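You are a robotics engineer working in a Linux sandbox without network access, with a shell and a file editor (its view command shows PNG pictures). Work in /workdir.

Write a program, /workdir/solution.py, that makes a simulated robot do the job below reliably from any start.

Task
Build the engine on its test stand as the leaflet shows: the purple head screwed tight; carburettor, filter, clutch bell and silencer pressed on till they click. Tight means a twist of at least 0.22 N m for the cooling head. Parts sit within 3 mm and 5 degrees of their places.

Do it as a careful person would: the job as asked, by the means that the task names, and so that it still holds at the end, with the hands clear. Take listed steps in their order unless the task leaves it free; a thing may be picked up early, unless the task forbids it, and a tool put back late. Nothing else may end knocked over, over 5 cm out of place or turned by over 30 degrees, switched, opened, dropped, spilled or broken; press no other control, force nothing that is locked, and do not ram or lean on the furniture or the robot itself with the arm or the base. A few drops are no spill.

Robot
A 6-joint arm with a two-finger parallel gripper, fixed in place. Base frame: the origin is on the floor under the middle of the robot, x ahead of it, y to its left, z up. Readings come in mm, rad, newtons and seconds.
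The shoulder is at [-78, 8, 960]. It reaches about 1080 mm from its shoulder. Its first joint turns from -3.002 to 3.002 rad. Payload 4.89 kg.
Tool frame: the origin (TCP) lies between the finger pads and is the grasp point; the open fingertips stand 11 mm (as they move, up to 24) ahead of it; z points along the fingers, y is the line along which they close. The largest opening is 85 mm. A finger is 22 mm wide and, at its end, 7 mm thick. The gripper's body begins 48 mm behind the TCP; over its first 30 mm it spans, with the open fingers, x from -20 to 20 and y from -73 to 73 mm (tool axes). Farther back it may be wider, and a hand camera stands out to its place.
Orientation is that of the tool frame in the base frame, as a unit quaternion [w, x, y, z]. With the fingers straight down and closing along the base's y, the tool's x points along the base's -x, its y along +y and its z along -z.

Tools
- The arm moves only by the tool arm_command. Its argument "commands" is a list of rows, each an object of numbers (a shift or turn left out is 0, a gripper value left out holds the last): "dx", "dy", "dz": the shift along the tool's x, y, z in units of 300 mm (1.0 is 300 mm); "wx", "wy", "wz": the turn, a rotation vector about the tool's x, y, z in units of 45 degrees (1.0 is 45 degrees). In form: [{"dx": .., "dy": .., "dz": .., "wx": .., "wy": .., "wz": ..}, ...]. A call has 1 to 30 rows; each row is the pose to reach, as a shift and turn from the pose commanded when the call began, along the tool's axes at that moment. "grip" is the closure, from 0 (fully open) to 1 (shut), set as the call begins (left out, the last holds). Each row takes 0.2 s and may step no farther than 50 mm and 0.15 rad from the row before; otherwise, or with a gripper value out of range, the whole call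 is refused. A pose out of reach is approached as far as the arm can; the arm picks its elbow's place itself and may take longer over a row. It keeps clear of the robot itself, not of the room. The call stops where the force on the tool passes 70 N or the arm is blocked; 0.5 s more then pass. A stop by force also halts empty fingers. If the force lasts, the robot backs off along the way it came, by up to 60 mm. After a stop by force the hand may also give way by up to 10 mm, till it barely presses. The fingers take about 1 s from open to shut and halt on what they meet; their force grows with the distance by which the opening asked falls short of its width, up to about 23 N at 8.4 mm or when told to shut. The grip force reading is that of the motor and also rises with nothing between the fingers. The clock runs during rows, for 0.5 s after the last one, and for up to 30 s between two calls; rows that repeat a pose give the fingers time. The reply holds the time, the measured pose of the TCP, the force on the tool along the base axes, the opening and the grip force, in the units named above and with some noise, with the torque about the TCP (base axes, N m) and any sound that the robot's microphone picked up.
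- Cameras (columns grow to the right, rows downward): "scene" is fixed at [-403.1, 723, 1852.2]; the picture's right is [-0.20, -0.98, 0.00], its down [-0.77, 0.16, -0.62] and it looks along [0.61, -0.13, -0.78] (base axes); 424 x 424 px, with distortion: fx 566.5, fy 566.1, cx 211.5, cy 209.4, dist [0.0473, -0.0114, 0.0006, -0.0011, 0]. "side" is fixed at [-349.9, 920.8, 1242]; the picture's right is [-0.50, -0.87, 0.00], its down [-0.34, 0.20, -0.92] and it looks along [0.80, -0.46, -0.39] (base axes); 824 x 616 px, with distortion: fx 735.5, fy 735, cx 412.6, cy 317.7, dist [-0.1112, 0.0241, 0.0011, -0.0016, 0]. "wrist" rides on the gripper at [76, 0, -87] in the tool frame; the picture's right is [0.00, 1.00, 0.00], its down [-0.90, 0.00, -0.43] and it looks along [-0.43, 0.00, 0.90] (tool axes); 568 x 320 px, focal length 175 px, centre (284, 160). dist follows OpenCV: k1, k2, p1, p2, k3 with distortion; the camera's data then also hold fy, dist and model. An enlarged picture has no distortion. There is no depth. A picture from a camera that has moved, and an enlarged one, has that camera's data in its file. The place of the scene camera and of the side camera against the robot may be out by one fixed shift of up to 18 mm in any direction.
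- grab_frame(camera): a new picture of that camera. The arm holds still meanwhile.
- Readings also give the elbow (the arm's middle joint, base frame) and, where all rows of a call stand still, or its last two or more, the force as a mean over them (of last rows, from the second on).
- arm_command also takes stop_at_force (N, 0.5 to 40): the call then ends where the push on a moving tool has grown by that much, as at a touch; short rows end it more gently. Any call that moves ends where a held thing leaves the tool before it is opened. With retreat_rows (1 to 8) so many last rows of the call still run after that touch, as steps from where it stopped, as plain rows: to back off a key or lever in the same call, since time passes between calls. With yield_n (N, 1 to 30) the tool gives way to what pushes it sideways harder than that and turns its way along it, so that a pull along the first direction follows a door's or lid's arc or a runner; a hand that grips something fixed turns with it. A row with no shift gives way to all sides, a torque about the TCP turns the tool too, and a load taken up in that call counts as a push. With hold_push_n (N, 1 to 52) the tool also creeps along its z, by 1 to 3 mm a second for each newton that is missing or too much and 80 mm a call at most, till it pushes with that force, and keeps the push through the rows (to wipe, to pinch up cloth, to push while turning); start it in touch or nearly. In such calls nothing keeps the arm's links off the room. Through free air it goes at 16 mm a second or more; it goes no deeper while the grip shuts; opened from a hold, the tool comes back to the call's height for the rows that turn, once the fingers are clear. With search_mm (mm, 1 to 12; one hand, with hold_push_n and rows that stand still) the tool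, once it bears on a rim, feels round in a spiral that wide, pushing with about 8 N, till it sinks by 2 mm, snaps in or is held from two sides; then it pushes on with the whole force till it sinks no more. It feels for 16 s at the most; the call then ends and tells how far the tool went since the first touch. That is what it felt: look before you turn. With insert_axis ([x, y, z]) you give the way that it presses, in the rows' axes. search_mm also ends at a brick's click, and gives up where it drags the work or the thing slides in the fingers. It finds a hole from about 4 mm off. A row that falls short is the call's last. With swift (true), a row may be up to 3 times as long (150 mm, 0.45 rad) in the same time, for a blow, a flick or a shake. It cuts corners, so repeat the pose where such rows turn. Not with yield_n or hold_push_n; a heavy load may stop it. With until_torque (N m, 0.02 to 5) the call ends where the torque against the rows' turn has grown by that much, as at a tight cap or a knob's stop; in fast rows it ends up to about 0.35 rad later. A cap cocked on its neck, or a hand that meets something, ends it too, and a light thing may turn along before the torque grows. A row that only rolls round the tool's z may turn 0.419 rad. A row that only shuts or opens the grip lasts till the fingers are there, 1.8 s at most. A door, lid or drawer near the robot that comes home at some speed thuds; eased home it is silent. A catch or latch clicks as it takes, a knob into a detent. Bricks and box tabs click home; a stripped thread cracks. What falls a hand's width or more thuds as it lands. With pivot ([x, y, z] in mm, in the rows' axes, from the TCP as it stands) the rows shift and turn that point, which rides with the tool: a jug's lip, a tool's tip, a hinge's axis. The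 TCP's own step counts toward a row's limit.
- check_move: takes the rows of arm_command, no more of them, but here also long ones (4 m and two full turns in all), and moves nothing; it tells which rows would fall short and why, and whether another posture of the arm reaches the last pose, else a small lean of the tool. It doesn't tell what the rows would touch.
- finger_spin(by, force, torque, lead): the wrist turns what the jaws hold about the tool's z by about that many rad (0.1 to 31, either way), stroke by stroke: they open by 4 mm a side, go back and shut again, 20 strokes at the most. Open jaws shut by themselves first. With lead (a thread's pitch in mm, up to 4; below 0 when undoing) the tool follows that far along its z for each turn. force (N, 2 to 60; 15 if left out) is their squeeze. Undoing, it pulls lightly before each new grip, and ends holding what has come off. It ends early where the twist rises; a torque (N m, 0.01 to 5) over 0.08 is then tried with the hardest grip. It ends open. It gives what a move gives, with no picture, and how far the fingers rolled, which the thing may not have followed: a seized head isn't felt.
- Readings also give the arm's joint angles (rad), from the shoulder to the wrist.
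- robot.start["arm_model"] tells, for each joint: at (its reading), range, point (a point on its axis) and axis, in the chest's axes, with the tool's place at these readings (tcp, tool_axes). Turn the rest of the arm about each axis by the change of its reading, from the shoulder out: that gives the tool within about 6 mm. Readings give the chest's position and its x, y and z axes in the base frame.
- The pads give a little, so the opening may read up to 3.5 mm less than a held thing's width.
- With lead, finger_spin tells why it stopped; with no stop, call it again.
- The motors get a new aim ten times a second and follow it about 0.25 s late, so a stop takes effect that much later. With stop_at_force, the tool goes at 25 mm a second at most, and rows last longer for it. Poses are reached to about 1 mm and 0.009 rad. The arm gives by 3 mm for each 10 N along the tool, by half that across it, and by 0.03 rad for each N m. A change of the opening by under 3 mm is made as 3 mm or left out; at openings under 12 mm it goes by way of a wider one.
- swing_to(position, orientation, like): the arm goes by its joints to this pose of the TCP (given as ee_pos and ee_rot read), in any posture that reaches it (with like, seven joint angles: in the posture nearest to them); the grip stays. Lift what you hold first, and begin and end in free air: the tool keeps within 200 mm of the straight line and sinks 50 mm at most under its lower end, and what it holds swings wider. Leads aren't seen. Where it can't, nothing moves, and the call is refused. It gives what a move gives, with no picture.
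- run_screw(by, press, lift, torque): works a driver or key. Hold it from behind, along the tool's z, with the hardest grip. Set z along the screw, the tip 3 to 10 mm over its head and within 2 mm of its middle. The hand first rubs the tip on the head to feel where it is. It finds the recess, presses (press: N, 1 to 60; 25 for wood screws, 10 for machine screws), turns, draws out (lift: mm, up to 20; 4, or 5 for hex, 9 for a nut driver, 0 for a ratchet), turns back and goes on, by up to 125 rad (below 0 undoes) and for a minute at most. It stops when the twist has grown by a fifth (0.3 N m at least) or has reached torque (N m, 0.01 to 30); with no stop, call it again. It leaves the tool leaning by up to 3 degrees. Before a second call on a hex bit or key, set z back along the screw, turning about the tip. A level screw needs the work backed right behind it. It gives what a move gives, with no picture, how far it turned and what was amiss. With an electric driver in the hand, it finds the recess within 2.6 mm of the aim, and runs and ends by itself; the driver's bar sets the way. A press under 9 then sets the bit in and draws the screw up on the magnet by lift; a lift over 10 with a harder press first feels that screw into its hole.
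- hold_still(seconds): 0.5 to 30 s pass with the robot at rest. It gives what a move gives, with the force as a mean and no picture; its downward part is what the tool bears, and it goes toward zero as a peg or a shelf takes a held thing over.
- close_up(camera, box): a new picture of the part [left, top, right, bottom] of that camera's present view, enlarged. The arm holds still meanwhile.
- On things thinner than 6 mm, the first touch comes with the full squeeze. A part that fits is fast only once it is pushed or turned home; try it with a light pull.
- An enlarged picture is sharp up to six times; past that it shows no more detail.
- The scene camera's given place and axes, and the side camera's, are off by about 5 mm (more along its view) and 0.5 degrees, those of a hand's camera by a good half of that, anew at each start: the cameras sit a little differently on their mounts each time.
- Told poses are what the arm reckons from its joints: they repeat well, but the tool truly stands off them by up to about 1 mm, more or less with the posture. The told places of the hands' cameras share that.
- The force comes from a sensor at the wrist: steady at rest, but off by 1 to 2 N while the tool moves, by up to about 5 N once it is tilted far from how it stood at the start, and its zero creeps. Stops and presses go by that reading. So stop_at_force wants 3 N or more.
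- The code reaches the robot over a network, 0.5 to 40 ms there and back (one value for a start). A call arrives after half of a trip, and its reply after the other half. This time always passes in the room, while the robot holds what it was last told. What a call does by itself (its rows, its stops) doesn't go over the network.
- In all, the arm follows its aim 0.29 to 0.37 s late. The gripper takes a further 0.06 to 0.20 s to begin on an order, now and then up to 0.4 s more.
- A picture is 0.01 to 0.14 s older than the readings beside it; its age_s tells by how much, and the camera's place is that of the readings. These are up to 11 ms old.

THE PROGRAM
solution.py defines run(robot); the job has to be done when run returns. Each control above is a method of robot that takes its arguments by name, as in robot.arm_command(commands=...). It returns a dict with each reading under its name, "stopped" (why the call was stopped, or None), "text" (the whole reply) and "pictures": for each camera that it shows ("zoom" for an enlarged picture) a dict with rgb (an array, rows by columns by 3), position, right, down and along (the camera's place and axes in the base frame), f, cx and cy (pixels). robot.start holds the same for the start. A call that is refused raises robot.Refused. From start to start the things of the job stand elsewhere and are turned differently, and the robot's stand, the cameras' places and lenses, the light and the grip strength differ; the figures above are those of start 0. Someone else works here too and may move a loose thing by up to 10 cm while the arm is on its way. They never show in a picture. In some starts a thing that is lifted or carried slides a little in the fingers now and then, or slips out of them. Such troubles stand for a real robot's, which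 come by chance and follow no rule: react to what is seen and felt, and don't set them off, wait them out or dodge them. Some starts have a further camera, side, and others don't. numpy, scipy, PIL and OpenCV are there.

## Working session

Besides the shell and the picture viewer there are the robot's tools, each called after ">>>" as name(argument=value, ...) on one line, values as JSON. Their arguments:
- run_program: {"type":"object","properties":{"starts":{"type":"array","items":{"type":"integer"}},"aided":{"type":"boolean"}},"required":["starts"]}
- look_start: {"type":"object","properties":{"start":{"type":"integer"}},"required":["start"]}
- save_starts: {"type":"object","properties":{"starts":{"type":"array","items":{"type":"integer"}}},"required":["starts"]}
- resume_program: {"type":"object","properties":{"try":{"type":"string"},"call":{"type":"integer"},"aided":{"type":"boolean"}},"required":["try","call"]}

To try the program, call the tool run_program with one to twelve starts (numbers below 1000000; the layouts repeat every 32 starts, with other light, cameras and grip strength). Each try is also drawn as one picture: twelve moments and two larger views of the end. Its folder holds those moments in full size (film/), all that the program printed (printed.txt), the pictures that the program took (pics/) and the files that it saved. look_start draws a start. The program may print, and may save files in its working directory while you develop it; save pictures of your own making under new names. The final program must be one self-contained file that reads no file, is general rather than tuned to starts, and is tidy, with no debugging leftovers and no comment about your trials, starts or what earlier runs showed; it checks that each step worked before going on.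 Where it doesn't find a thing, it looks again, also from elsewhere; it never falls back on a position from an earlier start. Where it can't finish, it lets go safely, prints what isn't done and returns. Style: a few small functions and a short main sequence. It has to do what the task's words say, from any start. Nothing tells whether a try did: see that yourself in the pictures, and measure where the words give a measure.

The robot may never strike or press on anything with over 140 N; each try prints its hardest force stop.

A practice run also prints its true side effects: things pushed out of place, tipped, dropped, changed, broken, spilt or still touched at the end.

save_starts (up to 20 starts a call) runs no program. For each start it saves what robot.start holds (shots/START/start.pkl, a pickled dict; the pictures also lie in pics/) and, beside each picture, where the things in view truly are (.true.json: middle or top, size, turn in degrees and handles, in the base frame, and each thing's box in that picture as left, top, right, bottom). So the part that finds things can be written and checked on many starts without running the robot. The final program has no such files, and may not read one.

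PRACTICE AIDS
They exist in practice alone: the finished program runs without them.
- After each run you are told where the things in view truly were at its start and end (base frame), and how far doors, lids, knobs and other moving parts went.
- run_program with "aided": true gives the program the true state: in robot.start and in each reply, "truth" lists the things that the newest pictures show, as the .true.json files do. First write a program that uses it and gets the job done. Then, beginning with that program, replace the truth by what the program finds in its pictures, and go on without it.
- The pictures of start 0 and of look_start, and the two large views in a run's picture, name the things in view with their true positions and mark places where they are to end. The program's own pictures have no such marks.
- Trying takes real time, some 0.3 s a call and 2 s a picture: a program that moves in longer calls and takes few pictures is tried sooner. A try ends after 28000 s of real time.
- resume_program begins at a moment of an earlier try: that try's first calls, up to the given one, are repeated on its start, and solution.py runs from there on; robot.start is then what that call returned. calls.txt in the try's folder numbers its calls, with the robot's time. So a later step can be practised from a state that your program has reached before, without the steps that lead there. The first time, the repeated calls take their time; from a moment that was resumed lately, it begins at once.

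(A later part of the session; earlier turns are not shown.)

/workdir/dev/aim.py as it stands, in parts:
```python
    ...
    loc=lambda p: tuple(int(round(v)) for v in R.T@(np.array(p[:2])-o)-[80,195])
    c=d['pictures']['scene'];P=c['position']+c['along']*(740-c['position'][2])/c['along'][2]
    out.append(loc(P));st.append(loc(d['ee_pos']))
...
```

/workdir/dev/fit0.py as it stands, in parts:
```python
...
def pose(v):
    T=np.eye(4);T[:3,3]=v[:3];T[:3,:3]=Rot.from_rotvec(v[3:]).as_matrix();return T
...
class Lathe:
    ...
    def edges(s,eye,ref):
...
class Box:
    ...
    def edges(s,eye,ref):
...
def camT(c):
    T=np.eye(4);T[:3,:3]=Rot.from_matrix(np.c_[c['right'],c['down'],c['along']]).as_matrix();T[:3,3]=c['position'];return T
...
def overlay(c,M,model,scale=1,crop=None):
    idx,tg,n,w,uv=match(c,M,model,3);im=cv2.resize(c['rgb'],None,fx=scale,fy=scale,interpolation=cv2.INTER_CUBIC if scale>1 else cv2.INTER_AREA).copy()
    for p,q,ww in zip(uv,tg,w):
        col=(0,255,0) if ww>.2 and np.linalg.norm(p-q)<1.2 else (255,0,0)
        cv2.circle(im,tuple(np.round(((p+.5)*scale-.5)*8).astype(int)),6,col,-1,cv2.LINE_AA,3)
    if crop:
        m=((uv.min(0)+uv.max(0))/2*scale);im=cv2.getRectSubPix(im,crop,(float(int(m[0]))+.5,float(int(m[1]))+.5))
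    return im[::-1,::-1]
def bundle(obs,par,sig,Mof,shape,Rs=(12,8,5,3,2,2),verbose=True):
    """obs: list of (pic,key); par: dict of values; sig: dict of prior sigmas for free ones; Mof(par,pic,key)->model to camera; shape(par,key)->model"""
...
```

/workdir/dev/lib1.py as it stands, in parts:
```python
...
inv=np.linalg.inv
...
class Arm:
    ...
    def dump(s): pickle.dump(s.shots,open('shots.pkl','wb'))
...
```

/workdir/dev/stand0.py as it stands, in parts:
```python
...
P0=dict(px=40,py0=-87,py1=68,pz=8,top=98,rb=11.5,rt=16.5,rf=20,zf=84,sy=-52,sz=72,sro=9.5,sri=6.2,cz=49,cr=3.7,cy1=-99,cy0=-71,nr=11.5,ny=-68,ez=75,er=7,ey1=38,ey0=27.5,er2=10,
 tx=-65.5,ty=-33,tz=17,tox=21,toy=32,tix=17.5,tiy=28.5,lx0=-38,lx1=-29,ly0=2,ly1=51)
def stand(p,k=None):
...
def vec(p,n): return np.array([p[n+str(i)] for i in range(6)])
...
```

```bash
cd /workdir && cat > dev/cal1.py <<'E'
import sys;sys.path.insert(0,'dev')
from fit0 import *
from stand0 import vec,stand,P0
base=pickle.load(open('dev/stand.pkl','rb'));base={k:base[k] for k in P0};base['cy1']=-97.3;base['ny']=-65.5
out={}
for s in map(int,sys.argv[1:]):
    S=pickle.load(open(f'runs/009_start{s}/shots.pkl','rb'))
    par=dict(base,k=0);sig={}
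    def add(n,v,s):
        for i in range(6):
            par[n+str(i)]=v[i]
            if s[i]: sig[n+str(i)]=s[i]
    add('c',[0]*6,[3,3,3,.005,.005,.005]);add('s',[0]*6,[2,2,2,0,0,.005])
    obs=[(S[f'e{i}'],f'e{i}') for i in range(8)]
    for _,k in obs: add(k,[0]*6,[.2]*3+[.0005]*3)
    Mof=lambda p,c,k:np.diag([1+p['k'],1+p['k'],1,1])@np.linalg.inv(camT(c)@pose(vec(p,'c')+vec(p,k)))@S['S']@pose(vec(p,'s'))
    par=bundle(obs,par,sig,Mof,stand,(14,10,8,6,4),False)
    sig.update({k:1 for k in P0},k=.02)
    par=bundle(obs,par,sig,Mof,stand,(4,3,2,1.5))
    print(s,'cam',vec(par,'c').round(4).tolist(),'st',vec(par,'s').round(3).tolist(),'k',round(par['k'],4),'len',round(par['py1']-par['py0'],2),'views',[round(float(np.linalg.norm(vec(par,k)[:3])),2) for _,k in obs],flush=True)
    pickle.dump(par,open(f'dev/cal_{s}.pkl','wb'))
E
export OMP_NUM_THREADS=1; (python3 dev/cal1.py 0 1 4 & python3 dev/cal1.py 5 18 25; wait)
python3 -c "
import pickle,numpy as np,sys
sys.path.insert(0,'dev')
from stand0 import P0
R=[pickle.load(open(f'dev/cal_{s}.pkl','rb')) for s in (0,1,4,5,18,25)]
print(' '.join(f'{k}={np.median([r[k] for r in R]):.2f}({np.std([r[k] for r in R]):.2f})' for k in P0))"
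```

```text
n 10474 inl 0.77 med 0.26
5 cam [1.027, -1.0075, 5.9792, -0.0, -0.003, 0.0009] st [-0.272, 0.02, 2.079, 0.0, 0.0, -0.002] k 0.003 len 155.75 views [0.28, 0.34, 0.14, 0.43, 0.8, 0.38, 0.18, 0.24]
n 10621 inl 0.86 med 0.22
0 cam [2.5125, -0.0419, -2.3091, 0.0003, 0.0001, -0.0027] st [0.176, -0.218, 1.855, 0.0, 0.0, -0.003] k 0.0019 len 156.36 views [0.44, 0.18, 0.22, 0.4, 1.11, 0.4, 0.16, 0.31]
n 10488 inl 0.8 med 0.24
18 cam [-0.2364, -0.7776, 5.8442, 0.0002, -0.001, 0.003] st [-0.562, 0.771, 1.688, 0.0, 0.0, -0.001] k 0.003 len 156.01 views [0.32, 0.37, 0.13, 0.56, 0.93, 0.45, 0.08, 0.37]
n 10262 inl 0.83 med 0.23
1 cam [-0.1847, -0.9634, 6.4503, -0.0063, -0.0023, 0.0033] st [-0.127, 1.362, 1.291, 0.0, 0.0, -0.0] k 0.0035 len 155.85 views [0.39, 0.3, 0.16, 0.39, 0.86, 0.34, 0.03, 0.38]
n 10593 inl 0.83 med 0.22
4 cam [-0.1853, -1.1018, 2.4291, -0.0015, -0.0056, -0.0003] st [-0.264, 1.353, 1.991, 0.0, 0.0, -0.0] k 0.0015 len 156.16 views [0.25, 0.34, 0.33, 0.61, 1.09, 0.53, 0.17, 0.29]
n 10651 inl 0.86 med 0.21
25 cam [2.5872, -1.6404, -5.728, -0.0007, 0.006, -0.0024] st [-1.234, 0.463, 1.195, 0.0, 0.0, -0.003] k -0.0001 len 156.46 views [0.33, 0.35, 0.28, 0.63, 1.15, 0.57, 0.06, 0.24]
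px=40.99(0.03) py0=-87.87(0.05) py1=68.23(0.26) pz=7.50(0.07) top=98.20(0.08) rb=11.80(0.08) rt=16.79(0.04) rf=20.00(0.00) zf=84.00(0.00) sy=-52.98(0.05) sz=72.31(0.07) sro=9.43(0.06) sri=6.20(0.03) cz=48.71(0.04) cr=3.88(0.10) cy1=-97.13(0.08) cy0=-69.97(0.08) nr=11.39(0.06) ny=-65.60(0.05) ez=74.02(0.24) er=6.31(0.05) ey1=36.78(0.50) ey0=26.55(0.07) er2=9.68(0.13) tx=-65.78(0.05) ty=-33.24(0.05) tz=16.87(0.10) tox=21.02(0.12) toy=31.88(0.11) tix=16.99(0.10) tiy=27.82(0.11) lx0=-38.38(0.09) lx1=-29.18(0.11) ly0=1.82(0.14) ly1=51.38(0.10)
```

```bash
cd /workdir && cat > dev/t.py <<'E'
import sys;sys.path.insert(0,'dev')
from fit0 import *
from stand0 import vec,stand,P0
np.set_printoptions(suppress=True,linewidth=200)
for s in (0,1,25):
    par=pickle.load(open(f'dev/cal_{s}.pkl','rb'));S=pickle.load(open(f'runs/009_start{s}/shots.pkl','rb'))
    print(s,[ (vec(par,f'e{i}')[:3]).round(1).tolist() for i in range(8)],[S[f'e{i}']['f'] for i in range(8)])
    print(np.mean([(np.linalg.inv(c['T'])@camT(c))[:3,2:].T for k,c in S.items() if k not in('S','truth')],0).round(4).tolist())
Mof=lambda p,c,k:np.diag([1+p['k'],1+p['k'],1,1])@np.linalg.inv(camT(c)@pose(vec(p,'c')+vec(p,k)))@S['S']@pose(vec(p,'s'))
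ims=[overlay(S[k],Mof(par,S[k],k),stand(par),1.3) for k in('e0','e3','e4','e5')]
cv2.imwrite('v/m.png',np.vstack([np.hstack(ims[:2]),np.hstack(ims[2:])])[...,::-1])
E
python3 dev/t.py
```

```text
0 [[0.2, -0.0, -0.4], [0.1, -0.1, 0.0], [0.1, -0.1, -0.1], [0.2, 0.3, -0.2], [-1.0, 0.2, 0.3], [0.4, 0.0, 0.1], [0.1, 0.0, 0.1], [-0.0, -0.3, 0.2]] [403.0, 447.4, 387.4, 375.7, 545.9, 399.8, 439.3, 432.5]
[[-0.4312, -0.0001, 0.9022], [76.4645, 0.086, -86.4417]]
1 [[0.3, 0.1, -0.3], [0.0, -0.3, 0.1], [-0.1, -0.1, -0.1], [0.1, 0.3, -0.2], [-0.8, 0.2, 0.2], [0.3, 0.1, 0.1], [-0.0, 0.0, -0.0], [0.1, -0.3, 0.2]] [402.7, 448.1, 386.0, 373.9, 544.3, 396.4, 439.7, 433.9]
[[-0.4315, -0.0005, 0.9021], [76.3195, 0.1123, -86.332]]
25 [[0.2, -0.1, -0.2], [0.1, -0.3, 0.2], [0.3, 0.0, -0.1], [0.2, 0.4, -0.4], [-1.1, 0.3, 0.3], [0.5, -0.1, 0.1], [-0.1, -0.0, 0.0], [-0.1, -0.2, 0.1]] [403.5, 448.8, 386.3, 374.2, 546.5, 400.4, 441.7, 433.9]
[[-0.4293, -0.0003, 0.9032], [75.8746, 0.1182, -85.5739]]
```

View /workdir/v/m.png

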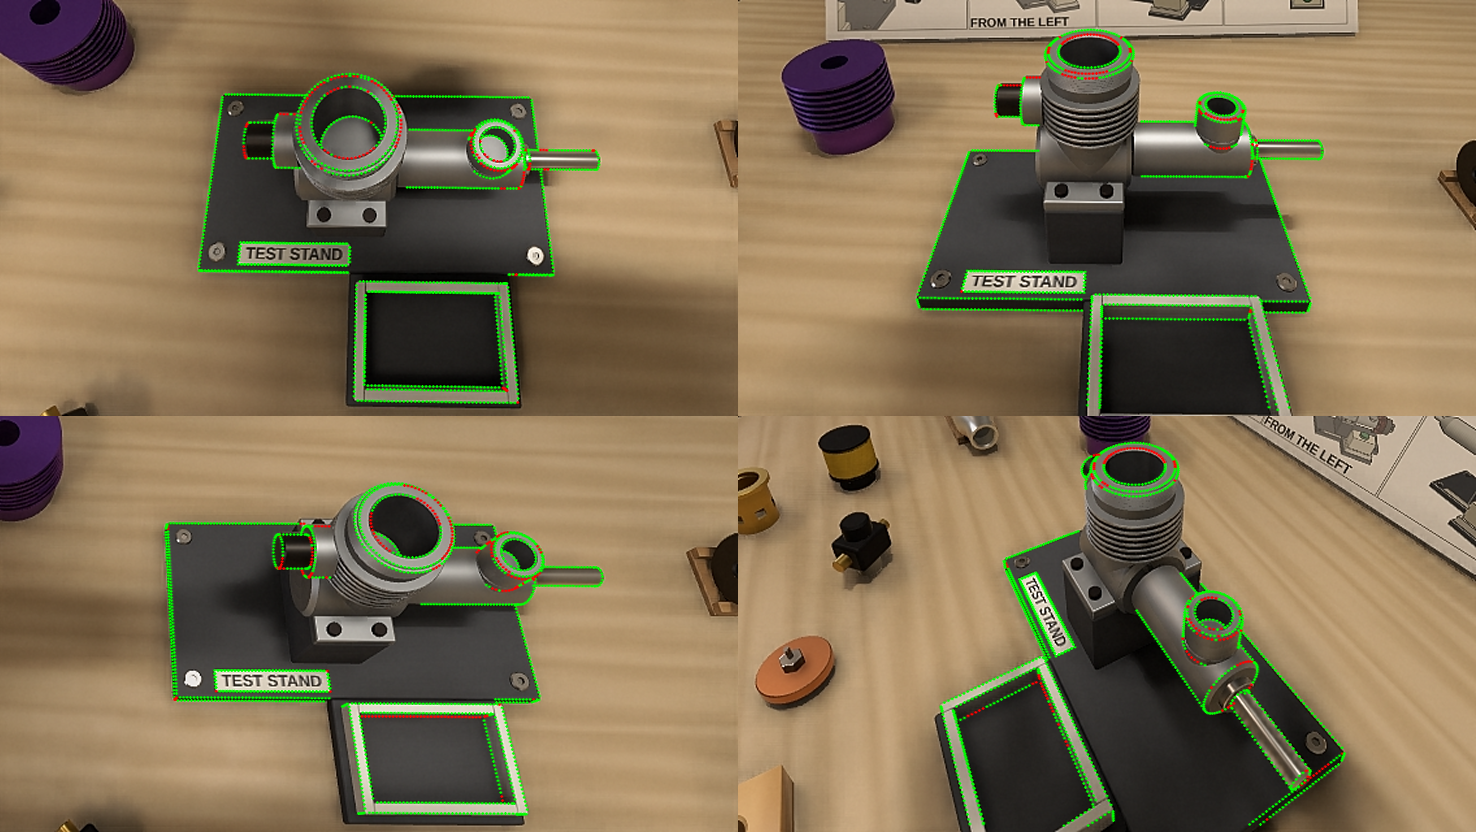

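```bash
cd /workdir && python3 -c "
import pickle
from PIL import Image
W=Image.new('RGB',(1620,304+3*150))
for r,s in enumerate((1,5,18)):
    S=pickle.load(open(f'runs/009_start{s}/shots.pkl','rb'))
    W.paste(Image.fromarray(S[['full','ov00','ov11'][r]]['rgb'][::-1,::-1]).resize((540,304)),(540*r,0))
    for k,n in enumerate('tank line inse head carb filt flyw bell sile'.split()):
        W.paste(Image.fromarray(S[n]['rgb'][::-1,::-1]).crop((284-150,35,284+150,285)).resize((180,150),Image.LANCZOS),(180*k,304+150*r))
W.save('v/m.png')
"
```

```text
(no output)
```

View /workdir/v/m.png

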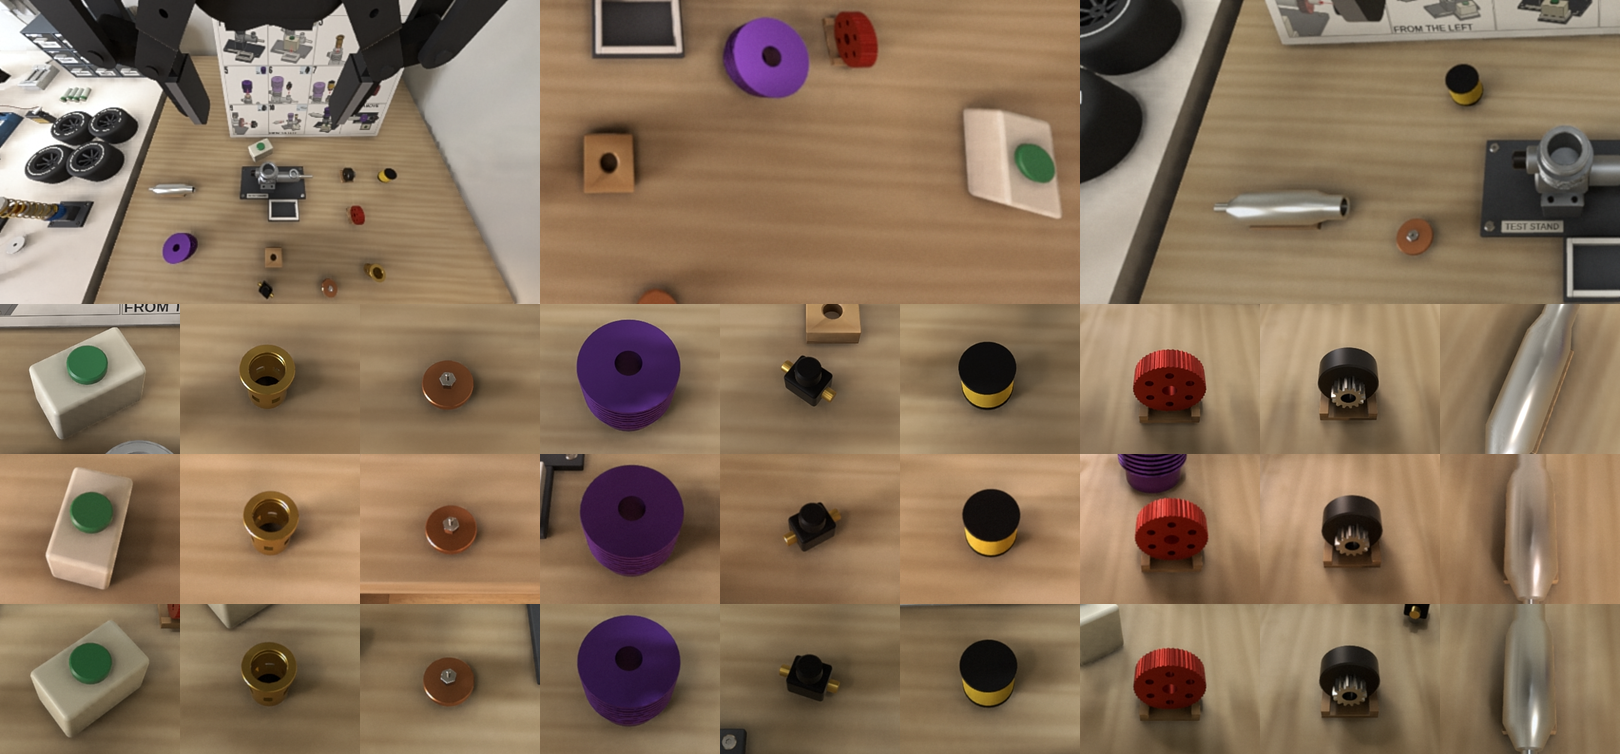

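```bash
cd /workdir && mkdir -p src && cat > src/a_geom.py <<'E'
"""Builds the model engine on its test stand, in the order of the leaflet.

Things are found by fitting simple solid models to pictures of the hand camera.
Lengths are in mm, angles in degrees, and a pose is a 4 x 4 matrix.
"""
from dataclasses import dataclass
from functools import cached_property
from itertools import product

import cv2
import numpy as np
from numpy.linalg import inv, norm
from scipy.spatial.transform import Rotation


# ---------------------------------------------------------------- poses

def pose_of(vector):
    """The pose with the shift vector[:3] and the rotation vector vector[3:]."""
    pose = np.eye(4)
    pose[:3, 3] = vector[:3]
    pose[:3, :3] = Rotation.from_rotvec(vector[3:], degrees=True).as_matrix()
    return pose


def vector_of(pose):
    return np.r_[pose[:3, 3], Rotation.from_matrix(pose[:3, :3]).as_rotvec(degrees=True)]


def shift(x=0, y=0, z=0):
    return pose_of([x, y, z, 0, 0, 0])


def turn(x=0, y=0, z=0):
    return pose_of([0, 0, 0, x, y, z])


def moved(pose, points):
    return points @ pose[:3, :3].T + pose[:3, 3]


def placed(pose, position):
    """The same orientation at another position."""
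    return shift(*(position - pose[:3, 3])) @ pose


def unit(vectors):
    return vectors / np.maximum(norm(vectors, axis=-1, keepdims=True), 1e-9)


def bearing(vector):
    return np.degrees(np.arctan2(vector[1], vector[0]))


def angle_between(a, b):
    return np.degrees(np.arccos(np.clip(a @ b, -1, 1)))


def wrapped(angle, period=360):
    return (angle + period / 2) % period - period / 2


# ---------------------------------------------------------------- solids

class Solid:
    """A simple body, or a hole in one. One that is not `edged` only hides things."""

    def __init__(self, paint, bevel=0.0, place=np.eye(4), hole=False, edged=True):
        self.paint, self.bevel, self.hole, self.edged = paint, bevel, hole, edged
        self.place, self.to_own = place, inv(place)

    def outline(self, eye):
        """Points and directions of the edges that an eye would see, hidden ones included."""
        eye = moved(self.to_own, eye)
        points, one, other = self.creases
        sight = eye - points
        facing = [np.abs((face * sight).sum(1, keepdims=True)) for face in (one, other)]
        points = points + self.bevel * (unit(facing[1] * one + facing[0] * other) - one - other)
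        points, directions = map(np.vstack, zip((points, np.cross(one, other)), *self.flanks(eye)))
        return moved(self.place, points), directions @ self.place[:3, :3].T

    def flanks(self, eye):
        return []


class Block(Solid):
    def __init__(self, low, high, paint, **options):
        super().__init__(paint, **options)
        self.low, self.high = np.array(low), np.array(high)
        size, rows = self.high - self.low, []
        for axis, a, b in product(range(3), (0, 1), (0, 1)):
            for share in np.linspace(0, 1, int(size[axis] / 1.5) + 1)[1:-1]:
                rows.append([self.low + size * np.roll([share, a, b], axis),
                             np.roll([0, 2 * a - 1, 0], axis), np.roll([0, 0, 2 * b - 1], axis)])
        self.creases = np.transpose(rows, (1, 0, 2))

    def contains(self, points, margin):
        points = moved(self.to_own, points)
        return ((points > self.low + margin) & (points < self.high - margin)).all(-1)


class Drum(Solid):
    """A cylinder or cone along z; `rims` lists the ends (0, 1) that show as an edge."""

    def __init__(self, ends, radius, paint, rims=(0, 1), **options):
        super().__init__(paint, **options)
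        self.ends, self.radii = np.array(ends), np.ones(2) * radius
        rows = []
        for end in rims:
            for angle in np.linspace(0, 2 * np.pi, int(5 * self.radii[end]) + 4, endpoint=False):
                outward = np.array([np.cos(angle), np.sin(angle), 0])
                rows.append([outward * self.radii[end] + [0, 0, self.ends[end]],
                             outward, [0, 0, 2 * end - 1]])
        self.creases = np.reshape(rows, (-1, 3, 3)).transpose(1, 0, 2)

    def contains(self, points, margin):
        x, y, z = np.moveaxis(moved(self.to_own, points), -1, 0)
        return ((z > self.ends[0] + margin) & (z < self.ends[1] - margin)
                & (np.hypot(x, y) < np.interp(z, self.ends, self.radii) - margin))

    def flanks(self, eye):
        length = self.ends[1] - self.ends[0]
        slope = (self.radii[1] - self.radii[0]) / length
        cosine = (self.radii[0] + slope * (eye[2] - self.ends[0])) / max(norm(eye[:2]), 1e-9)
        for side in (-1, 1) if abs(cosine) < 1 else ():
            angle = np.arctan2(eye[1], eye[0]) + side * np.arccos(cosine)
            a, b = np.c_[self.radii * np.cos(angle), self.radii * np.sin(angle), self.ends]
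            points = np.linspace(a, b, int(length / 1.2) + 1)[1:-1]
            yield points, np.tile(unit(b - a), (len(points), 1))


def filled(shape, points, margin=0.0):
    """For each point, the index of the solid of the shape that fills it, or -1."""
    index = np.full(points.shape[:-1], -1)
    for i, solid in enumerate(shape):
        index[solid.contains(points, -margin if solid.hole else margin + 0.45 * solid.bevel)] = (
            -1 if solid.hole else i)
    return index


def in_sight(points, eye, bodies):
    """Which points no (shape, pose) of the bodies hides from the eye."""
    steps = np.r_[0:6:0.75, 6:30:2, 30:130:5]
    rays = points[:, None] + unit(eye - points)[:, None] * steps[:, None]
    return np.all([(filled(shape, moved(inv(pose), rays), 0.15) < 0).all(1)
                   for shape, pose in bodies], axis=0)


E
cat > src/c_vision.py <<'E'
# ---------------------------------------------------------------- pictures

class View:
    """A picture, its camera's pose, and the bodies known to stand in the way."""

    def __init__(self, picture, mount=np.eye(4), obstacles=()):
        axes = np.c_[picture["right"], picture["down"], picture["along"]]
        self.told = pose_of([*picture["position"], *Rotation.from_matrix(axes).as_rotvec(True)])
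        self.pose, self.obstacles = self.told @ mount, list(obstacles)
        self.focal, self.middle = picture["f"], np.array([picture["cx"], picture["cy"]]) - 0.5
        self.rgb = cv2.GaussianBlur(np.asarray(picture["rgb"], np.float32), (0, 0), 0.9)
        self.size = np.array(self.rgb.shape[1::-1])

    def pixels(self, points):
        points = moved(inv(self.pose), points)
        return points[..., :2] / np.maximum(points[..., 2:], 1) * self.focal + self.middle

    def rays(self, pixels):
        flat = (pixels - self.middle) / self.focal
        return unit(flat @ self.pose[:3, :2].T + self.pose[:3, 2])

    def on_level(self, pixel, height):
        ray, eye = self.rays(pixel), self.pose[:3, 3]
        return eye + ray * (height - eye[2]) / np.minimum(ray[..., 2:], -0.01)

    def scale(self, point):
        """Pixels per mm at the point."""
        return self.focal / max(moved(inv(self.pose), point)[2], 50)

    def shows(self, pixels):
        return ((pixels > 2) & (pixels < self.size - 3)).all(-1)

    @cached_property
    def tint(self):
        """Redness, yellowness and brightness of each pixel, against those of the bench's wood."""
        red, green, blue = np.moveaxis(np.log(self.rgb + 10), -1, 0)
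        tint = np.dstack([red - green, green - blue, np.log(self.rgb.max(-1) + 10)])
        wood = (red > green + 0.03) & (green > blue + 0.1) & (self.rgb[..., 1] > 60)
        return tint - np.median(tint[wood], axis=0) if wood.any() else tint

    @cached_property
    def edge_maps(self):
        """How clearly an edge runs through each pixel, for eight directions of its normal."""
        image = np.log(self.rgb + 25)
        across, down = (cv2.Sobel(image, -1, *order) / 8 for order in ((1, 0), (0, 1)))
        whole = np.sqrt((across ** 2 + down ** 2).sum(-1)) + 1e-6
        maps = [(norm(across * np.cos(a) + down * np.sin(a), axis=-1) / whole) ** 6
                * np.clip(whole / 0.06 - 0.2, 0, 1) for a in np.arange(8) * np.pi / 8]
        return np.array([cv2.GaussianBlur(m, (0, 0), 1.2) for m in maps], np.float32)


def sample(image, pixels):
    x, y = np.moveaxis(pixels.astype(np.float32), -1, 0)
    return cv2.remap(image, x, y, cv2.INTER_LINEAR, borderMode=cv2.BORDER_REPLICATE)


def likeness(tint, paint):
    mean, spread = np.float32(PAINTS[paint])
    return 1 / (1 + (((tint - mean) / spread) ** 2).sum(-1) ** 2)


def expected_edges(view, shape, pose):
    """The shape's visible edge points (in its own frame), their pixels and image normals."""
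    eye = view.pose[:3, 3]
    outlines = [solid.outline(moved(inv(pose), eye)) for solid in shape if solid.edged]
    points, directions = map(np.vstack, zip(*outlines))
    pixels = view.pixels(moved(pose, points))
    along = view.pixels(moved(pose, points + directions)) - pixels
    keep = view.shows(pixels) & (norm(along, axis=1) > 0.2 * view.scale(pose[:3, 3]))
    keep[keep] = in_sight(moved(pose, points[keep]), eye, [(shape, pose), *view.obstacles])
    return points[keep], pixels[keep], unit(along[keep, ::-1] * [1, -1])


def nearest_edges(view, pixels, normals, reach):
    """How far along its normal each pixel's likeliest edge lies, and how clear it is (0 to 1)."""
    if not len(pixels):
        return np.zeros(0), np.zeros(0)
    steps = np.arange(-reach - 1, reach + 1.1, 0.5)
    lines = pixels[:, None] + steps[:, None] * normals[:, None]
    sideways = normals[:, None, ::-1] * [1, -1]
    tones = np.mean([sample(view.rgb, lines + k * sideways) for k in (-2, 0, 2)], axis=0)
    slope = norm(tones[:, 2:] - tones[:, :-2], axis=2) / np.sqrt(tones.mean((1, 2)) + 20)[:, None]
    before, here, after = slope[:, :-2], slope[:, 1:-1], slope[:, 2:]
    peaks = here * (here >= before) * (here > after)
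    best = np.arange(len(pixels)), (peaks * np.exp(-2 * (steps[2:-2] / reach) ** 2)).argmax(1)
    fraction = (before - after)[best] / np.minimum((before - 2 * here + after)[best], -1e-6)
    return steps[2:-2][best[1]] + np.clip(fraction, -1, 1) / 4, np.clip(2 * peaks[best] - 0.3, 0, 1)


def adjust(sightings, spreads, reaches):
    """The unknowns, of the given prior spreads, that lay model edges best on picture edges.

    Each sighting is (view, shape, function from the unknowns to the shape's pose); edges are
    sought within each of the reaches (mm) in turn.
    """
    spreads = np.maximum(spreads, 1e-4)
    unknowns = np.zeros(len(spreads))
    for reach in reaches:
        equations = []
        for view, shape, pose_for in sightings:
            pose = pose_for(unknowns)
            points, pixels, normals = expected_edges(view, shape, pose)
            span = max(1.5, reach * view.scale(pose[:3, 3]))
            offsets, clarity = nearest_edges(view, pixels, normals, span)
            slopes = [((view.pixels(moved(pose_for(unknowns + step), points)) - pixels) * normals)
                      .sum(1) / 0.01 for step in 0.01 * np.eye(len(spreads))]
            equations.append((np.transpose(slopes), offsets, clarity, np.full(len(points), span)))
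        slopes, offsets, clarity, spans = map(np.concatenate, zip(*equations))
        change = np.zeros(len(spreads))
        for softness in (1, 0.7, 0.5, 0.4, 0.4):
            weights = clarity / (1 + ((offsets - slopes @ change) / (softness * spans)) ** 2) ** 2
            weighted = slopes.T * weights / spans ** 2
            change = np.linalg.solve(weighted @ slopes + np.diag(spreads ** -2),
                                     weighted @ offsets - unknowns / spreads ** 2)
        unknowns = unknowns + change
    return unknowns


def refine(view, shape, pose, axes, spreads, reaches=(2.5, 1.6, 1, 0.6, 0.4)):
    """The pose, shifted along and turned about the given axes till it fits the picture."""
    def pose_for(unknowns):
        return axes @ pose_of(unknowns) @ inv(axes) @ pose
    return pose_for(adjust([(view, shape, pose_for)], spreads, reaches))


def best_slide(view, shape, pose, reach):
    """The shift in pixels, of up to reach mm, that suits the shape's edges best, and its merit."""
    _, pixels, normals = expected_edges(view, shape, pose)
    if len(pixels) < 20:
        return np.zeros(2), 0.0
    span, sparse = int(reach * view.scale(pose[:3, 3])) + 1, len(pixels) // 200 + 1
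    steps = np.arange(-span, span + 1, span // 16 + 1)
    x, y = np.rint(pixels[::sparse].T).astype(int)[..., None, None]
    way = np.rint(bearing(normals[::sparse].T) / 22.5).astype(int)[:, None, None] % 8
    merit = view.edge_maps[way, np.clip(y + steps[:, None], 0, view.size[1] - 1),
                           np.clip(x + steps, 0, view.size[0] - 1)].mean(0)
    row, column = np.unravel_index(merit.argmax(), merit.shape)
    return steps[[column, row]], merit.max()


def edge_support(view, shape, pose):
    """The share of the shape's edges that the picture bears out."""
    _, pixels, normals = expected_edges(view, shape, pose)
    leeway = max(1.0, 0.3 * view.scale(pose[:3, 3]))
    offsets, clarity = nearest_edges(view, pixels, normals, 2.5 * leeway)
    return np.sum(np.minimum(2 * clarity, 1) * (np.abs(offsets) < leeway)) / max(len(pixels), 50)


def paints_seen(view, thing, pose):
    """For a grid of pixels on and around the thing, the paint expected and the tint seen."""
    eye, centre = view.pose[:3, 3], moved(pose, thing.centre)
    ticks = np.linspace(-1.1, 1.1, 28) * thing.radius
    pixels = view.pixels(centre) + np.array(list(product(ticks, ticks))) * view.scale(centre)
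    depths = norm(centre - eye) + np.linspace(-1, 1, 50) * thing.radius
    index = filled(thing.shape, moved(inv(pose), eye + view.rays(pixels)[:, None] * depths[:, None]))
    first = index[np.arange(len(index)), (index >= 0).argmax(1)]
    paints = np.array([solid.paint for solid in thing.shape] + ["wood"])[first]
    return paints, sample(view.tint, pixels[None])[0], view.shows(pixels)


def paint_support(view, thing, pose):
    """How well the colours of the thing, and of the wood around it, agree with the picture."""
    paints, tints, shown = paints_seen(view, thing, pose)
    names, counts = np.unique(paints, return_counts=True)
    shares = [np.mean((likeness(tints, name) * shown)[paints == name]) for name in names]
    return np.exp(np.average(np.log(np.add(shares, 0.02)), weights=np.minimum(counts, 30)))


def candidates(view, thing, bench_height, within, count):
    """The pixels where a paint of the thing is densest, among the places that are `within`."""
    grid = np.dstack(np.meshgrid(*map(np.arange, view.size)))
    scale = view.scale(view.on_level(view.size / 2, bench_height))
    paints = {solid.paint for solid in thing.shape if solid.paint in thing.telling}
    heat = np.max([likeness(view.tint, paint) for paint in paints], axis=0)
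    heat = cv2.GaussianBlur(heat, (0, 0), 0.35 * thing.radius * scale)
    heat -= 0.8 * cv2.blur(heat, (int(3.5 * thing.radius * scale) | 1,) * 2)
    heat *= within(view.on_level(grid, bench_height + thing.centre[2] / 2))
    for _ in range(count):
        _, peak, _, pixel = cv2.minMaxLoc(heat)
        if peak > 0.1:
            yield np.array(pixel)
        cv2.circle(heat, pixel, int(thing.radius * scale), 0, -1)


def detect(view, thing, bench_height, within, count=4):
    """The likeliest pose of the thing at rest on the bench, as (score, pose)."""
    found = [(0.0, None)]
    for pixel in candidates(view, thing, bench_height, within, count):
        trials = []
        for attitude, height in thing.rests:
            def resting(at):
                return shift(*view.on_level(at, bench_height + height)) @ attitude @ shift(*-thing.centre)
            slide, merit = best_slide(view, thing.shape, resting(pixel), 0.5 * thing.radius)
            trials.append((merit, resting(pixel + slide)))
        for _, pose in sorted(trials, key=lambda trial: -trial[0])[:4]:
            pose = refine(view, thing.shape, pose, shift(*moved(pose, thing.centre)),
                          (5, 5, 0, 0, 0, 10), thing.radius * np.array([0.12, 0.08, 0.05, 0.03, 0.02]))
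            score = edge_support(view, thing.shape, pose) * paint_support(view, thing, pose)
            found.append((score, pose))
    return max(found, key=lambda trial: trial[0])


E
cat > dev/shapes.py <<'E'
# parametrised shapes, for fitting their numbers
exec(open('src/a_geom.py').read()); exec(open('src/c_vision.py').read())
np.set_printoptions(suppress=True,linewidth=200)
def along_y(z): return shift(z=z)@turn(x=-90)
PP=dict(
 stan=dict(px=41.2,py0=-88,py1=68.3,pb=.5,pz=9.1,top=99.8,rb=11.7,rt=16.9,sy=-53,sz=73.9,sro=9.5,sri=6.5,cz=50.3,cr=3.9,cy1=-97.3,cy0=-70,nr=11.4,ny=-67,ez=75.8,er=6.4,ey1=37,ey0=26.5,er2=9.7,tx=-65.8,ty=-33.25,tz=18.4,tox=21,toy=31.9,tix=17.1,tiy=27.9,lx0=-38.3,lx1=-29.2,ly0=1.9,ly1=51.3),
 line=dict(r=11.23,h1=28.2,R=14.1,H=30.7,ri=9.3),
 inse=dict(r=9,h1=4.5,R=14.2,h2=8.6,rp=1.2,H=21),
 head=dict(r=20.8,h1=19,R=25.1,H=48.6,ri=6.6),
 carb=dict(r=6.3,h1=10.5,bx=8.9,by=11,h2=26,rn=6.7,H=35.6,kz=18,kr=3.3,ky=16.8),
 filt=dict(r=10.5,h1=9.8,R=14.8,h2=12.6,ry=14.1,h3=33.2,H=35.4),
 tank=dict(x=16.9,y=27.7,h=38.6,r=10.5,H=44.2),
 flyw=dict(R=19.45,H=11.7,ri=4.05),
 bell=dict(R=16.8,h=13.8,rg=8.9,H=21.6,ri=4),
 sile=dict(r=9.78,h1=15.4,h2=27.2,R=13.65,h3=77.6,h4=93.3,r4=6,rp=3.9,H=103.6))
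def shape(k,p):
    class P: pass
    g=P();g.__dict__=p
    if k=='stan': return [Block((-g.px,g.py0,g.pb),(g.px,g.py1,g.pz),'slate',bevel=1),Block((-90,-68,0),(-39,2,g.pz+.3),'slate',edged=False),
      Block((g.lx0,g.ly0,g.pz-1),(g.lx1,g.ly1,g.pz),'white'),Block((-26,-16,8),(26,16,49),'slate',edged=False),
      Drum((-20,20),19,'steel',place=along_y(50),edged=False),Drum((50,86),20,'steel',edged=False),
      Drum((80,g.top),g.rt,'steel',bevel=1.5),Drum((g.ny,-10),g.nr,'steel',bevel=1.5,place=along_y(g.cz)),Drum((g.cy1,-60),g.cr,'steel',bevel=1,place=along_y(g.cz)),
      Drum((55,g.sz),g.sro,'steel',rims=(1,),bevel=1,place=shift(y=g.sy)),Drum((10,g.ey0),g.er2,'steel',bevel=.8,place=along_y(g.ez)),Drum((20,g.ey1),g.er,'black',bevel=.8,place=along_y(g.ez)),
      Block((g.tx-g.tox,g.ty-g.toy,g.pz),(g.tx+g.tox,g.ty+g.toy,g.tz),'white',bevel=.5),Block((g.tx-g.tix,g.ty-g.tiy,g.pz),(g.tx+g.tix,g.ty+g.tiy,g.tz),'white',hole=True),
      Drum((68,g.top),g.rb,'steel',rims=(1,),hole=True),Drum((63,g.sz),g.sri,'steel',rims=(1,),hole=True,place=shift(y=g.sy))]
    if k=='line': return [Drum((0,g.h1+1),g.r,'brass',rims=(0,),bevel=.5),Drum((g.h1,g.H),g.R,'brass',bevel=.3),Drum((0,g.H),g.ri,'brass',hole=True)]
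    if k=='inse': return [Drum((0,6),g.r,'copper',rims=(0,),bevel=.5),Drum((g.h1,g.h2),g.R,'copper',bevel=.4),Drum((8,15),4.3,'steel',edged=False),Drum((14,g.H),g.rp,'steel',rims=(1,))]
    if k=='head': return [Drum((0,g.h1+1),g.r,'purple',rims=(0,),bevel=.5),Drum((g.h1,g.H),g.R,'purple',bevel=.4),Drum((0,g.H),g.ri,'purple',rims=(1,),hole=True)]
    if k=='carb': return [Drum((0,12),g.r,'steel',rims=(0,),bevel=.5),Drum((-g.ky,g.ky),g.kr,'brass',bevel=.5,place=shift(z=g.kz)@turn(y=90)),Block((-g.by,-g.bx,g.h1),(g.by,g.bx,g.h2),'black',bevel=1.8),Drum((24,g.H),g.rn,'black',rims=(1,),bevel=1)]
    if k=='filt': return [Drum((0,11),g.r,'black',rims=(0,),bevel=.5),Drum((g.h1,g.h2),g.R,'black',bevel=.5),Drum((g.h2,g.h3),g.ry,'yellow'),Drum((g.h3,g.H),g.R,'black',bevel=.5)]
    if k=='tank': return [Block((-g.x,-g.y,0),(g.x,g.y,g.h),'white',bevel=2.2),Drum((g.h,g.H),g.r,'green',bevel=.6)]
    if k=='flyw': return [Drum((0,g.H),g.R,'red'),Drum((0,g.H),g.ri,'red',hole=True)]
    if k=='bell': return [Drum((0,g.h),g.R,'black',bevel=1),Drum((g.h,g.H),g.rg,'steel',edged=False),Drum((0,g.H),g.ri,'black',hole=True)]
    if k=='sile': return [Drum((0,g.h1),g.r,'steel',rims=(0,)),Drum((g.h1,g.h2),(g.r,g.R),'steel',rims=()),Drum((g.h2,g.h3),g.R,'steel',rims=()),Drum((g.h3,g.h4),(g.R,g.r4),'steel',rims=(1,)),Drum((g.h4,g.H),g.rp,'steel',rims=(1,))]
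def overlay(view,sh,pose,scale=1,crop=None):
    _,px,n=expected_edges(view,sh,pose);off,cl=nearest_edges(view,px,n,3)
    im=cv2.resize(np.clip(view.rgb,0,255).astype(np.uint8),None,fx=scale,fy=scale,interpolation=cv2.INTER_CUBIC if scale>1 else cv2.INTER_AREA)
    for p,o,c in zip(px,off,cl): cv2.circle(im,tuple(np.round(((p+.5)*scale-.5)*8).astype(int)),5,(0,255,0) if c>.2 and abs(o)<1.2 else (255,0,0),-1,cv2.LINE_AA,3)
    if crop:
        m=((px.min(0)+px.max(0))/2*scale) if len(px) else view.size/2*scale;im=cv2.getRectSubPix(im,crop,(float(int(m[0]))+.5,float(int(m[1]))+.5))
    return im[::-1,::-1]
def sheet(ims,n,name='v/m.png'):
    ims=list(ims);ims+=[ims[0]*0]*(-len(ims)%n)
    cv2.imwrite(name,np.vstack([np.hstack(ims[i:i+n]) for i in range(0,len(ims),n)])[...,::-1])
def shape_step(k,p,obs,free,spreads,reach=.5):
    """obs: list of groups; group = list of (view,pose) sharing one pose correction. returns the change of the free numbers"""
    from scipy.spatial import cKDTree
    sh=shape(k,p);alt=[shape(k,{**p,n:p[n]+.02}) for n in free];H=np.eye(len(free))/.5**2*20;b=np.zeros(len(free))
    for (v,pose,spread) in obs:
        pts,px,nr=expected_edges(v,sh,pose);span=max(1.5,reach*v.scale(pose[:3,3]));off,cl=nearest_edges(v,px,nr,span);eye=moved(inv(pose),v.pose[:3,3]);J=[]
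        for a in alt:
            q,t=map(np.vstack,zip(*[s.outline(eye) for s in a if s.edged]));i=cKDTree(q).query(pts)[1];d=q[i]-pts;d-=t[i]*(d*t[i]).sum(1,keepdims=True);d[norm(d,axis=1)>.05]=0
            J.append(((v.pixels(moved(pose,pts+d))-px)*nr).sum(1)/.02)
        C=shift(*pose[:3,3]);K=[((v.pixels(moved(C@pose_of(e)@inv(C)@pose,pts))-px)*nr).sum(1)/.01 for e in .01*np.eye(6)]
        J=np.array(J).T;K=np.array(K).T;w=cl/(1+(off/(.5*span))**2)**2/span**2
        A=K.T*w@K+np.diag(np.array(spread,float)**-2);B=J.T*w@K
        H+=J.T*w@J-B@np.linalg.solve(A,B.T);b+=J.T*w@off-B@np.linalg.solve(A,K.T*w@off)
    return np.linalg.solve(H,b)
E
cat > dev/cal2.py <<'E'
exec(open('dev/shapes.py').read())
import pickle,time
D={s:pickle.load(open(f'runs/009_start{s}/shots.pkl','rb')) for s in (0,1,4,5,18,25)}
def calib(S,ids,sh,mount=np.eye(4),stand=None,reaches=(8,5,3,2,1,.6,.5)):
    stand=S['S'] if stand is None else stand
    views=[View(S[f'e{i}'],mount) for i in ids]
    u=adjust([(v,sh,lambda u,v=v:v.pose@inv(pose_of(u[:6]))@inv(v.pose)@stand@pose_of(u[6:])) for v in views],(3,3,5,.3,.3,.3,8,8,8,0,0,2),reaches)
    return mount@pose_of(u[:6]),stand@pose_of(u[6:])
p=dict(PP['stan']);free=[k for k in p if k not in('cy0',)]
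C={s:calib(S,range(8),shape('stan',p)) for s,S in D.items()}
for it in range(4):
    obs=[(View(D[s][f'e{i}'],C[s][0]),C[s][1],[.1]*3+[.02]*3) for s in D for i in range(8)]
    d=shape_step('stan',p,obs,free,None)
    for k,x in zip(free,d): p[k]+=x
    C={s:calib(S,range(8),shape('stan',p),*C[s],(.6,.5)) for s,S in D.items()}
    print(np.abs(d).max().round(2),end=' ')
print({k:round(float(v),2) for k,v in p.items()})
for s,S in D.items():
    t=time.time();m,st=calib(S,[1,3,6,0],shape('stan',p))
    print(s,vector_of(C[s][0]).round(2),vector_of(inv(S['S'])@C[s][1]).round(2)[[0,1,2,5]],'| 4 views',vector_of(inv(C[s][0])@m).round(2),round(time.time()-t,1),np.round([edge_support(View(S[f'e{i}'],m),shape('stan',p),st) for i in range(8)],2))
pickle.dump((p,C),open('dev/cal2.pkl','wb'))
E
export OMP_NUM_THREADS=1; time python3 dev/cal2.py
```

```text
0.27 0.21 0.15 0.08 {'px': 41.26, 'py0': -88.34, 'py1': 68.43, 'pb': 1.22, 'pz': 9.11, 'top': 99.51, 'rb': 11.74, 'rt': 16.85, 'sy': -52.96, 'sz': 73.67, 'sro': 9.34, 'sri': 6.44, 'cz': 50.22, 'cr': 3.89, 'cy1': -97.24, 'cy0': -70.0, 'nr': 11.4, 'ny': -66.87, 'ez': 75.69, 'er': 6.35, 'ey1': 37.1, 'ey0': 26.62, 'er2': 9.81, 'tx': -65.91, 'ty': -33.34, 'tz': 18.49, 'tox': 21.09, 'toy': 31.97, 'tix': 17.12, 'tiy': 27.91, 'lx0': -38.46, 'lx1': -29.32, 'ly0': 1.78, 'ly1': 51.25}
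0 [ 2.95 -0.05 -1.85  0.1   0.04 -0.44] [ 0.19 -0.28 -0.19  0.16] | 4 views [-0.3   0.07  0.14  0.02  0.03  0.09] 2.1 [0.89 0.82 0.82 0.9  0.47 0.77 0.82 0.83]
1 [-0.38 -0.55  6.85 -0.25  0.01 -0.04] [-0.16  1.21 -0.52  0.25] | 4 views [-0.14  0.01  0.11  0.02 -0.04  0.21] 2.1 [0.87 0.85 0.78 0.88 0.39 0.72 0.83 0.76]
4 [ 0.28 -0.84  2.62  0.01 -0.33 -0.21] [-0.43  1.4   0.09  0.21] | 4 views [-0.34 -0.1   0.07  0.01  0.02  0.13] 2.1 [0.81 0.82 0.57 0.88 0.51 0.44 0.81 0.78]
5 [ 0.84 -1.08  6.53  0.05 -0.01 -0.18] [-0.33 -0.01 -0.09  0.16] | 4 views [-0.25  0.03  0.28  0.05  0.01  0.16] 2.2 [0.84 0.78 0.75 0.85 0.41 0.6  0.82 0.77]
18 [-0.24 -1.27  6.72  0.01  0.07 -0.16] [-0.71  0.73 -0.54  0.31] | 4 views [-0.2   0.27  0.04  0.06 -0.04  0.26] 2.2 [0.85 0.77 0.77 0.83 0.27 0.54 0.79 0.81]
25 [ 3.   -1.66 -5.58  0.05  0.37 -0.46] [-1.41  0.54 -0.93  0.17] | 4 views [-0.23  0.02  0.03  0.02  0.03  0.05] 1.9 [0.89 0.79 0.81 0.92 0.55 0.36 0.83 0.82]
real	2m0.330s
user	1m58.486s
sys	0m1.716s
```

```bash
cd /workdir && python3 - <<'E'
s=open('dev/shapes.py').read()
s=s.replace(" line=dict(r=11.23"," fing=dict(g=42.6,w=11,t=12,b=-25.5,th=6.5),\n line=dict(r=11.23")
s=s.replace("    if k=='line'","    if k=='fing': return [Block((-g.w,g.g,g.b),(g.w,g.g+g.th,g.t),'black',place=turn(z=a)) for a in(0,180)]+[Block((-13,g.g+2,-60),(13,g.g+25,g.b+3),'black',place=turn(z=a),edged=False) for a in(0,180)]\n    if k=='line'")
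open('dev/shapes.py','w').write(s)
E
cat > dev/cal3.py <<'E'
exec(open('dev/shapes.py').read())
import pickle,time
D={s:pickle.load(open(f'runs/009_start{s}/shots.pkl','rb')) for s in (0,1,4,5,18,25)}
p,C=pickle.load(open('dev/cal2.pkl','rb'))
def calib(S,ids,sh,mount=np.eye(4),stand=None,reaches=(8,5,3,2,1,.6,.5),fing=None):
    stand=S['S'] if stand is None else stand
    views=[View(S[f'e{i}'],mount) for i in ids]
    sg=[(v,sh,lambda u,v=v,i=i:v.pose@inv(pose_of(u[:6]))@inv(v.pose)@stand@pose_of(u[6:12]+u[12+6*i:18+6*i])) for i,v in enumerate(views)]
    if fing: v=View(S['f85'],mount);sg.append((v,fing,lambda u:v.pose@inv(pose_of(u[:6]))@inv(v.pose)@S['f85']['T']))
    u=adjust(sg,(3,3,5,.3,.3,.3,8,8,8,0,0,2)+(.4,.4,.4,.03,.03,.03)*len(views),reaches)
    return mount@pose_of(u[:6]),stand@pose_of(u[6:12]),[stand@pose_of(u[6:12]+x) for x in u[12:].reshape(-1,6)]
free=[k for k in p if k not in('cy0',)]
C={s:calib(S,range(8),shape('stan',p),*C[s],(1.5,1,.6,.5)) for s,S in D.items()}
for it in range(2):
    obs=[(View(D[s][f'e{i}'],C[s][0]),C[s][2][i],[.4]*3+[.03]*3) for s in D for i in range(8)]
    d=shape_step('stan',p,obs,free,None)
    for k,x in zip(free,d): p[k]+=x
    C={s:calib(S,range(8),shape('stan',p),*C[s][:2],(1.5,.8,.5)) for s,S in D.items()}
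print({k:round(float(v),2) for k,v in p.items()})
f=dict(PP['fing'])
for r in (1.5,1,.6,.4,.3):
    obs=[]
    for s in D:
        v=View(D[s]['f85'],C[s][0]);T=D[s]['f85']['T'];obs.append((v,refine(v,shape('fing',f),T,T,[1,1,1,.1,.1,.1],(1.5,1,.6,.4,.3)),[1]*3+[.1]*3))
    m=np.array([vector_of(inv(D[s]['f85']['T'])@o[1]) for s,o in zip(D,obs)])
    for k,x in zip(f,shape_step('fing',f,obs,list(f),None,r)): f[k]+=x
print({k:round(float(v),2) for k,v in f.items()});print(m.round(2))
for s,S in D.items():
    print(s,vector_of(C[s][0]).round(2),vector_of(inv(S['S'])@C[s][1]).round(2)[[0,1,2,5]],np.round([edge_support(View(S[f'e{i}'],C[s][0]),shape('stan',p),C[s][2][i]) for i in range(8)],2))
pickle.dump((p,C,f),open('dev/cal3.pkl','wb'))
sheet([overlay(v,shape('fing',f),T,1.3) for v,T,_ in obs[:2]],2)
E
export OMP_NUM_THREADS=1; time python3 dev/cal3.py
```

```text
{'px': 41.25, 'py0': -88.41, 'py1': 68.51, 'pb': 1.26, 'pz': 9.09, 'top': 99.46, 'rb': 11.75, 'rt': 16.89, 'sy': -53.0, 'sz': 73.67, 'sro': 9.31, 'sri': 6.41, 'cz': 50.22, 'cr': 3.88, 'cy1': -97.29, 'cy0': -70.0, 'nr': 11.4, 'ny': -66.88, 'ez': 75.68, 'er': 6.34, 'ey1': 37.15, 'ey0': 26.64, 'er2': 9.78, 'tx': -65.91, 'ty': -33.38, 'tz': 18.52, 'tox': 21.09, 'toy': 31.97, 'tix': 17.11, 'tiy': 27.94, 'lx0': -38.46, 'lx1': -29.31, 'ly0': 1.78, 'ly1': 51.28}
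{'g': 42.57, 'w': 10.91, 't': 12.02, 'b': -25.49, 'th': 6.57}
[[-0.55  0.1   0.02  0.   -0.   -0.  ]
 [-0.59 -0.26  1.66  0.   -0.01  0.  ]
 [-0.65  0.13  1.22 -0.    0.   -0.  ]
 [-0.02 -0.48  1.85  0.02  0.   -0.01]
 [ 0.17  0.19  1.9   0.   -0.   -0.  ]
 [ 0.62 -0.09  1.17  0.01  0.   -0.01]]
0 [ 2.64  0.37 -2.08  0.11  0.01 -0.24] [ 0.22 -0.14  0.32 -0.04] [0.88 0.85 0.86 0.9  0.85 0.81 0.82 0.83]
1 [-0.43 -0.93  6.82 -0.36 -0.07  0.15] [-0.11  1.4  -0.45  0.04] [0.88 0.84 0.81 0.87 0.82 0.78 0.84 0.84]
4 [-0.14 -0.59  2.37  0.01 -0.3  -0.09] [-0.3   1.5   0.4   0.05] [0.8  0.84 0.84 0.9  0.86 0.76 0.8  0.83]
5 [ 0.89 -0.83  6.42  0.03 -0.14  0.05] [-0.27  0.13  0.35 -0.09] [0.81 0.81 0.77 0.84 0.75 0.74 0.82 0.84]
18 [-0.29 -0.68  6.28  0.02 -0.04  0.15] [-0.62  0.9   0.1  -0.01] [0.85 0.82 0.79 0.83 0.79 0.76 0.8  0.81]
25 [ 2.97 -1.21 -5.95  0.06  0.29 -0.22] [-1.33  0.7  -0.36 -0.09] [0.9  0.81 0.87 0.91 0.82 0.81 0.84 0.81]
real	1m7.361s
user	1m6.494s
sys	0m0.792s
```

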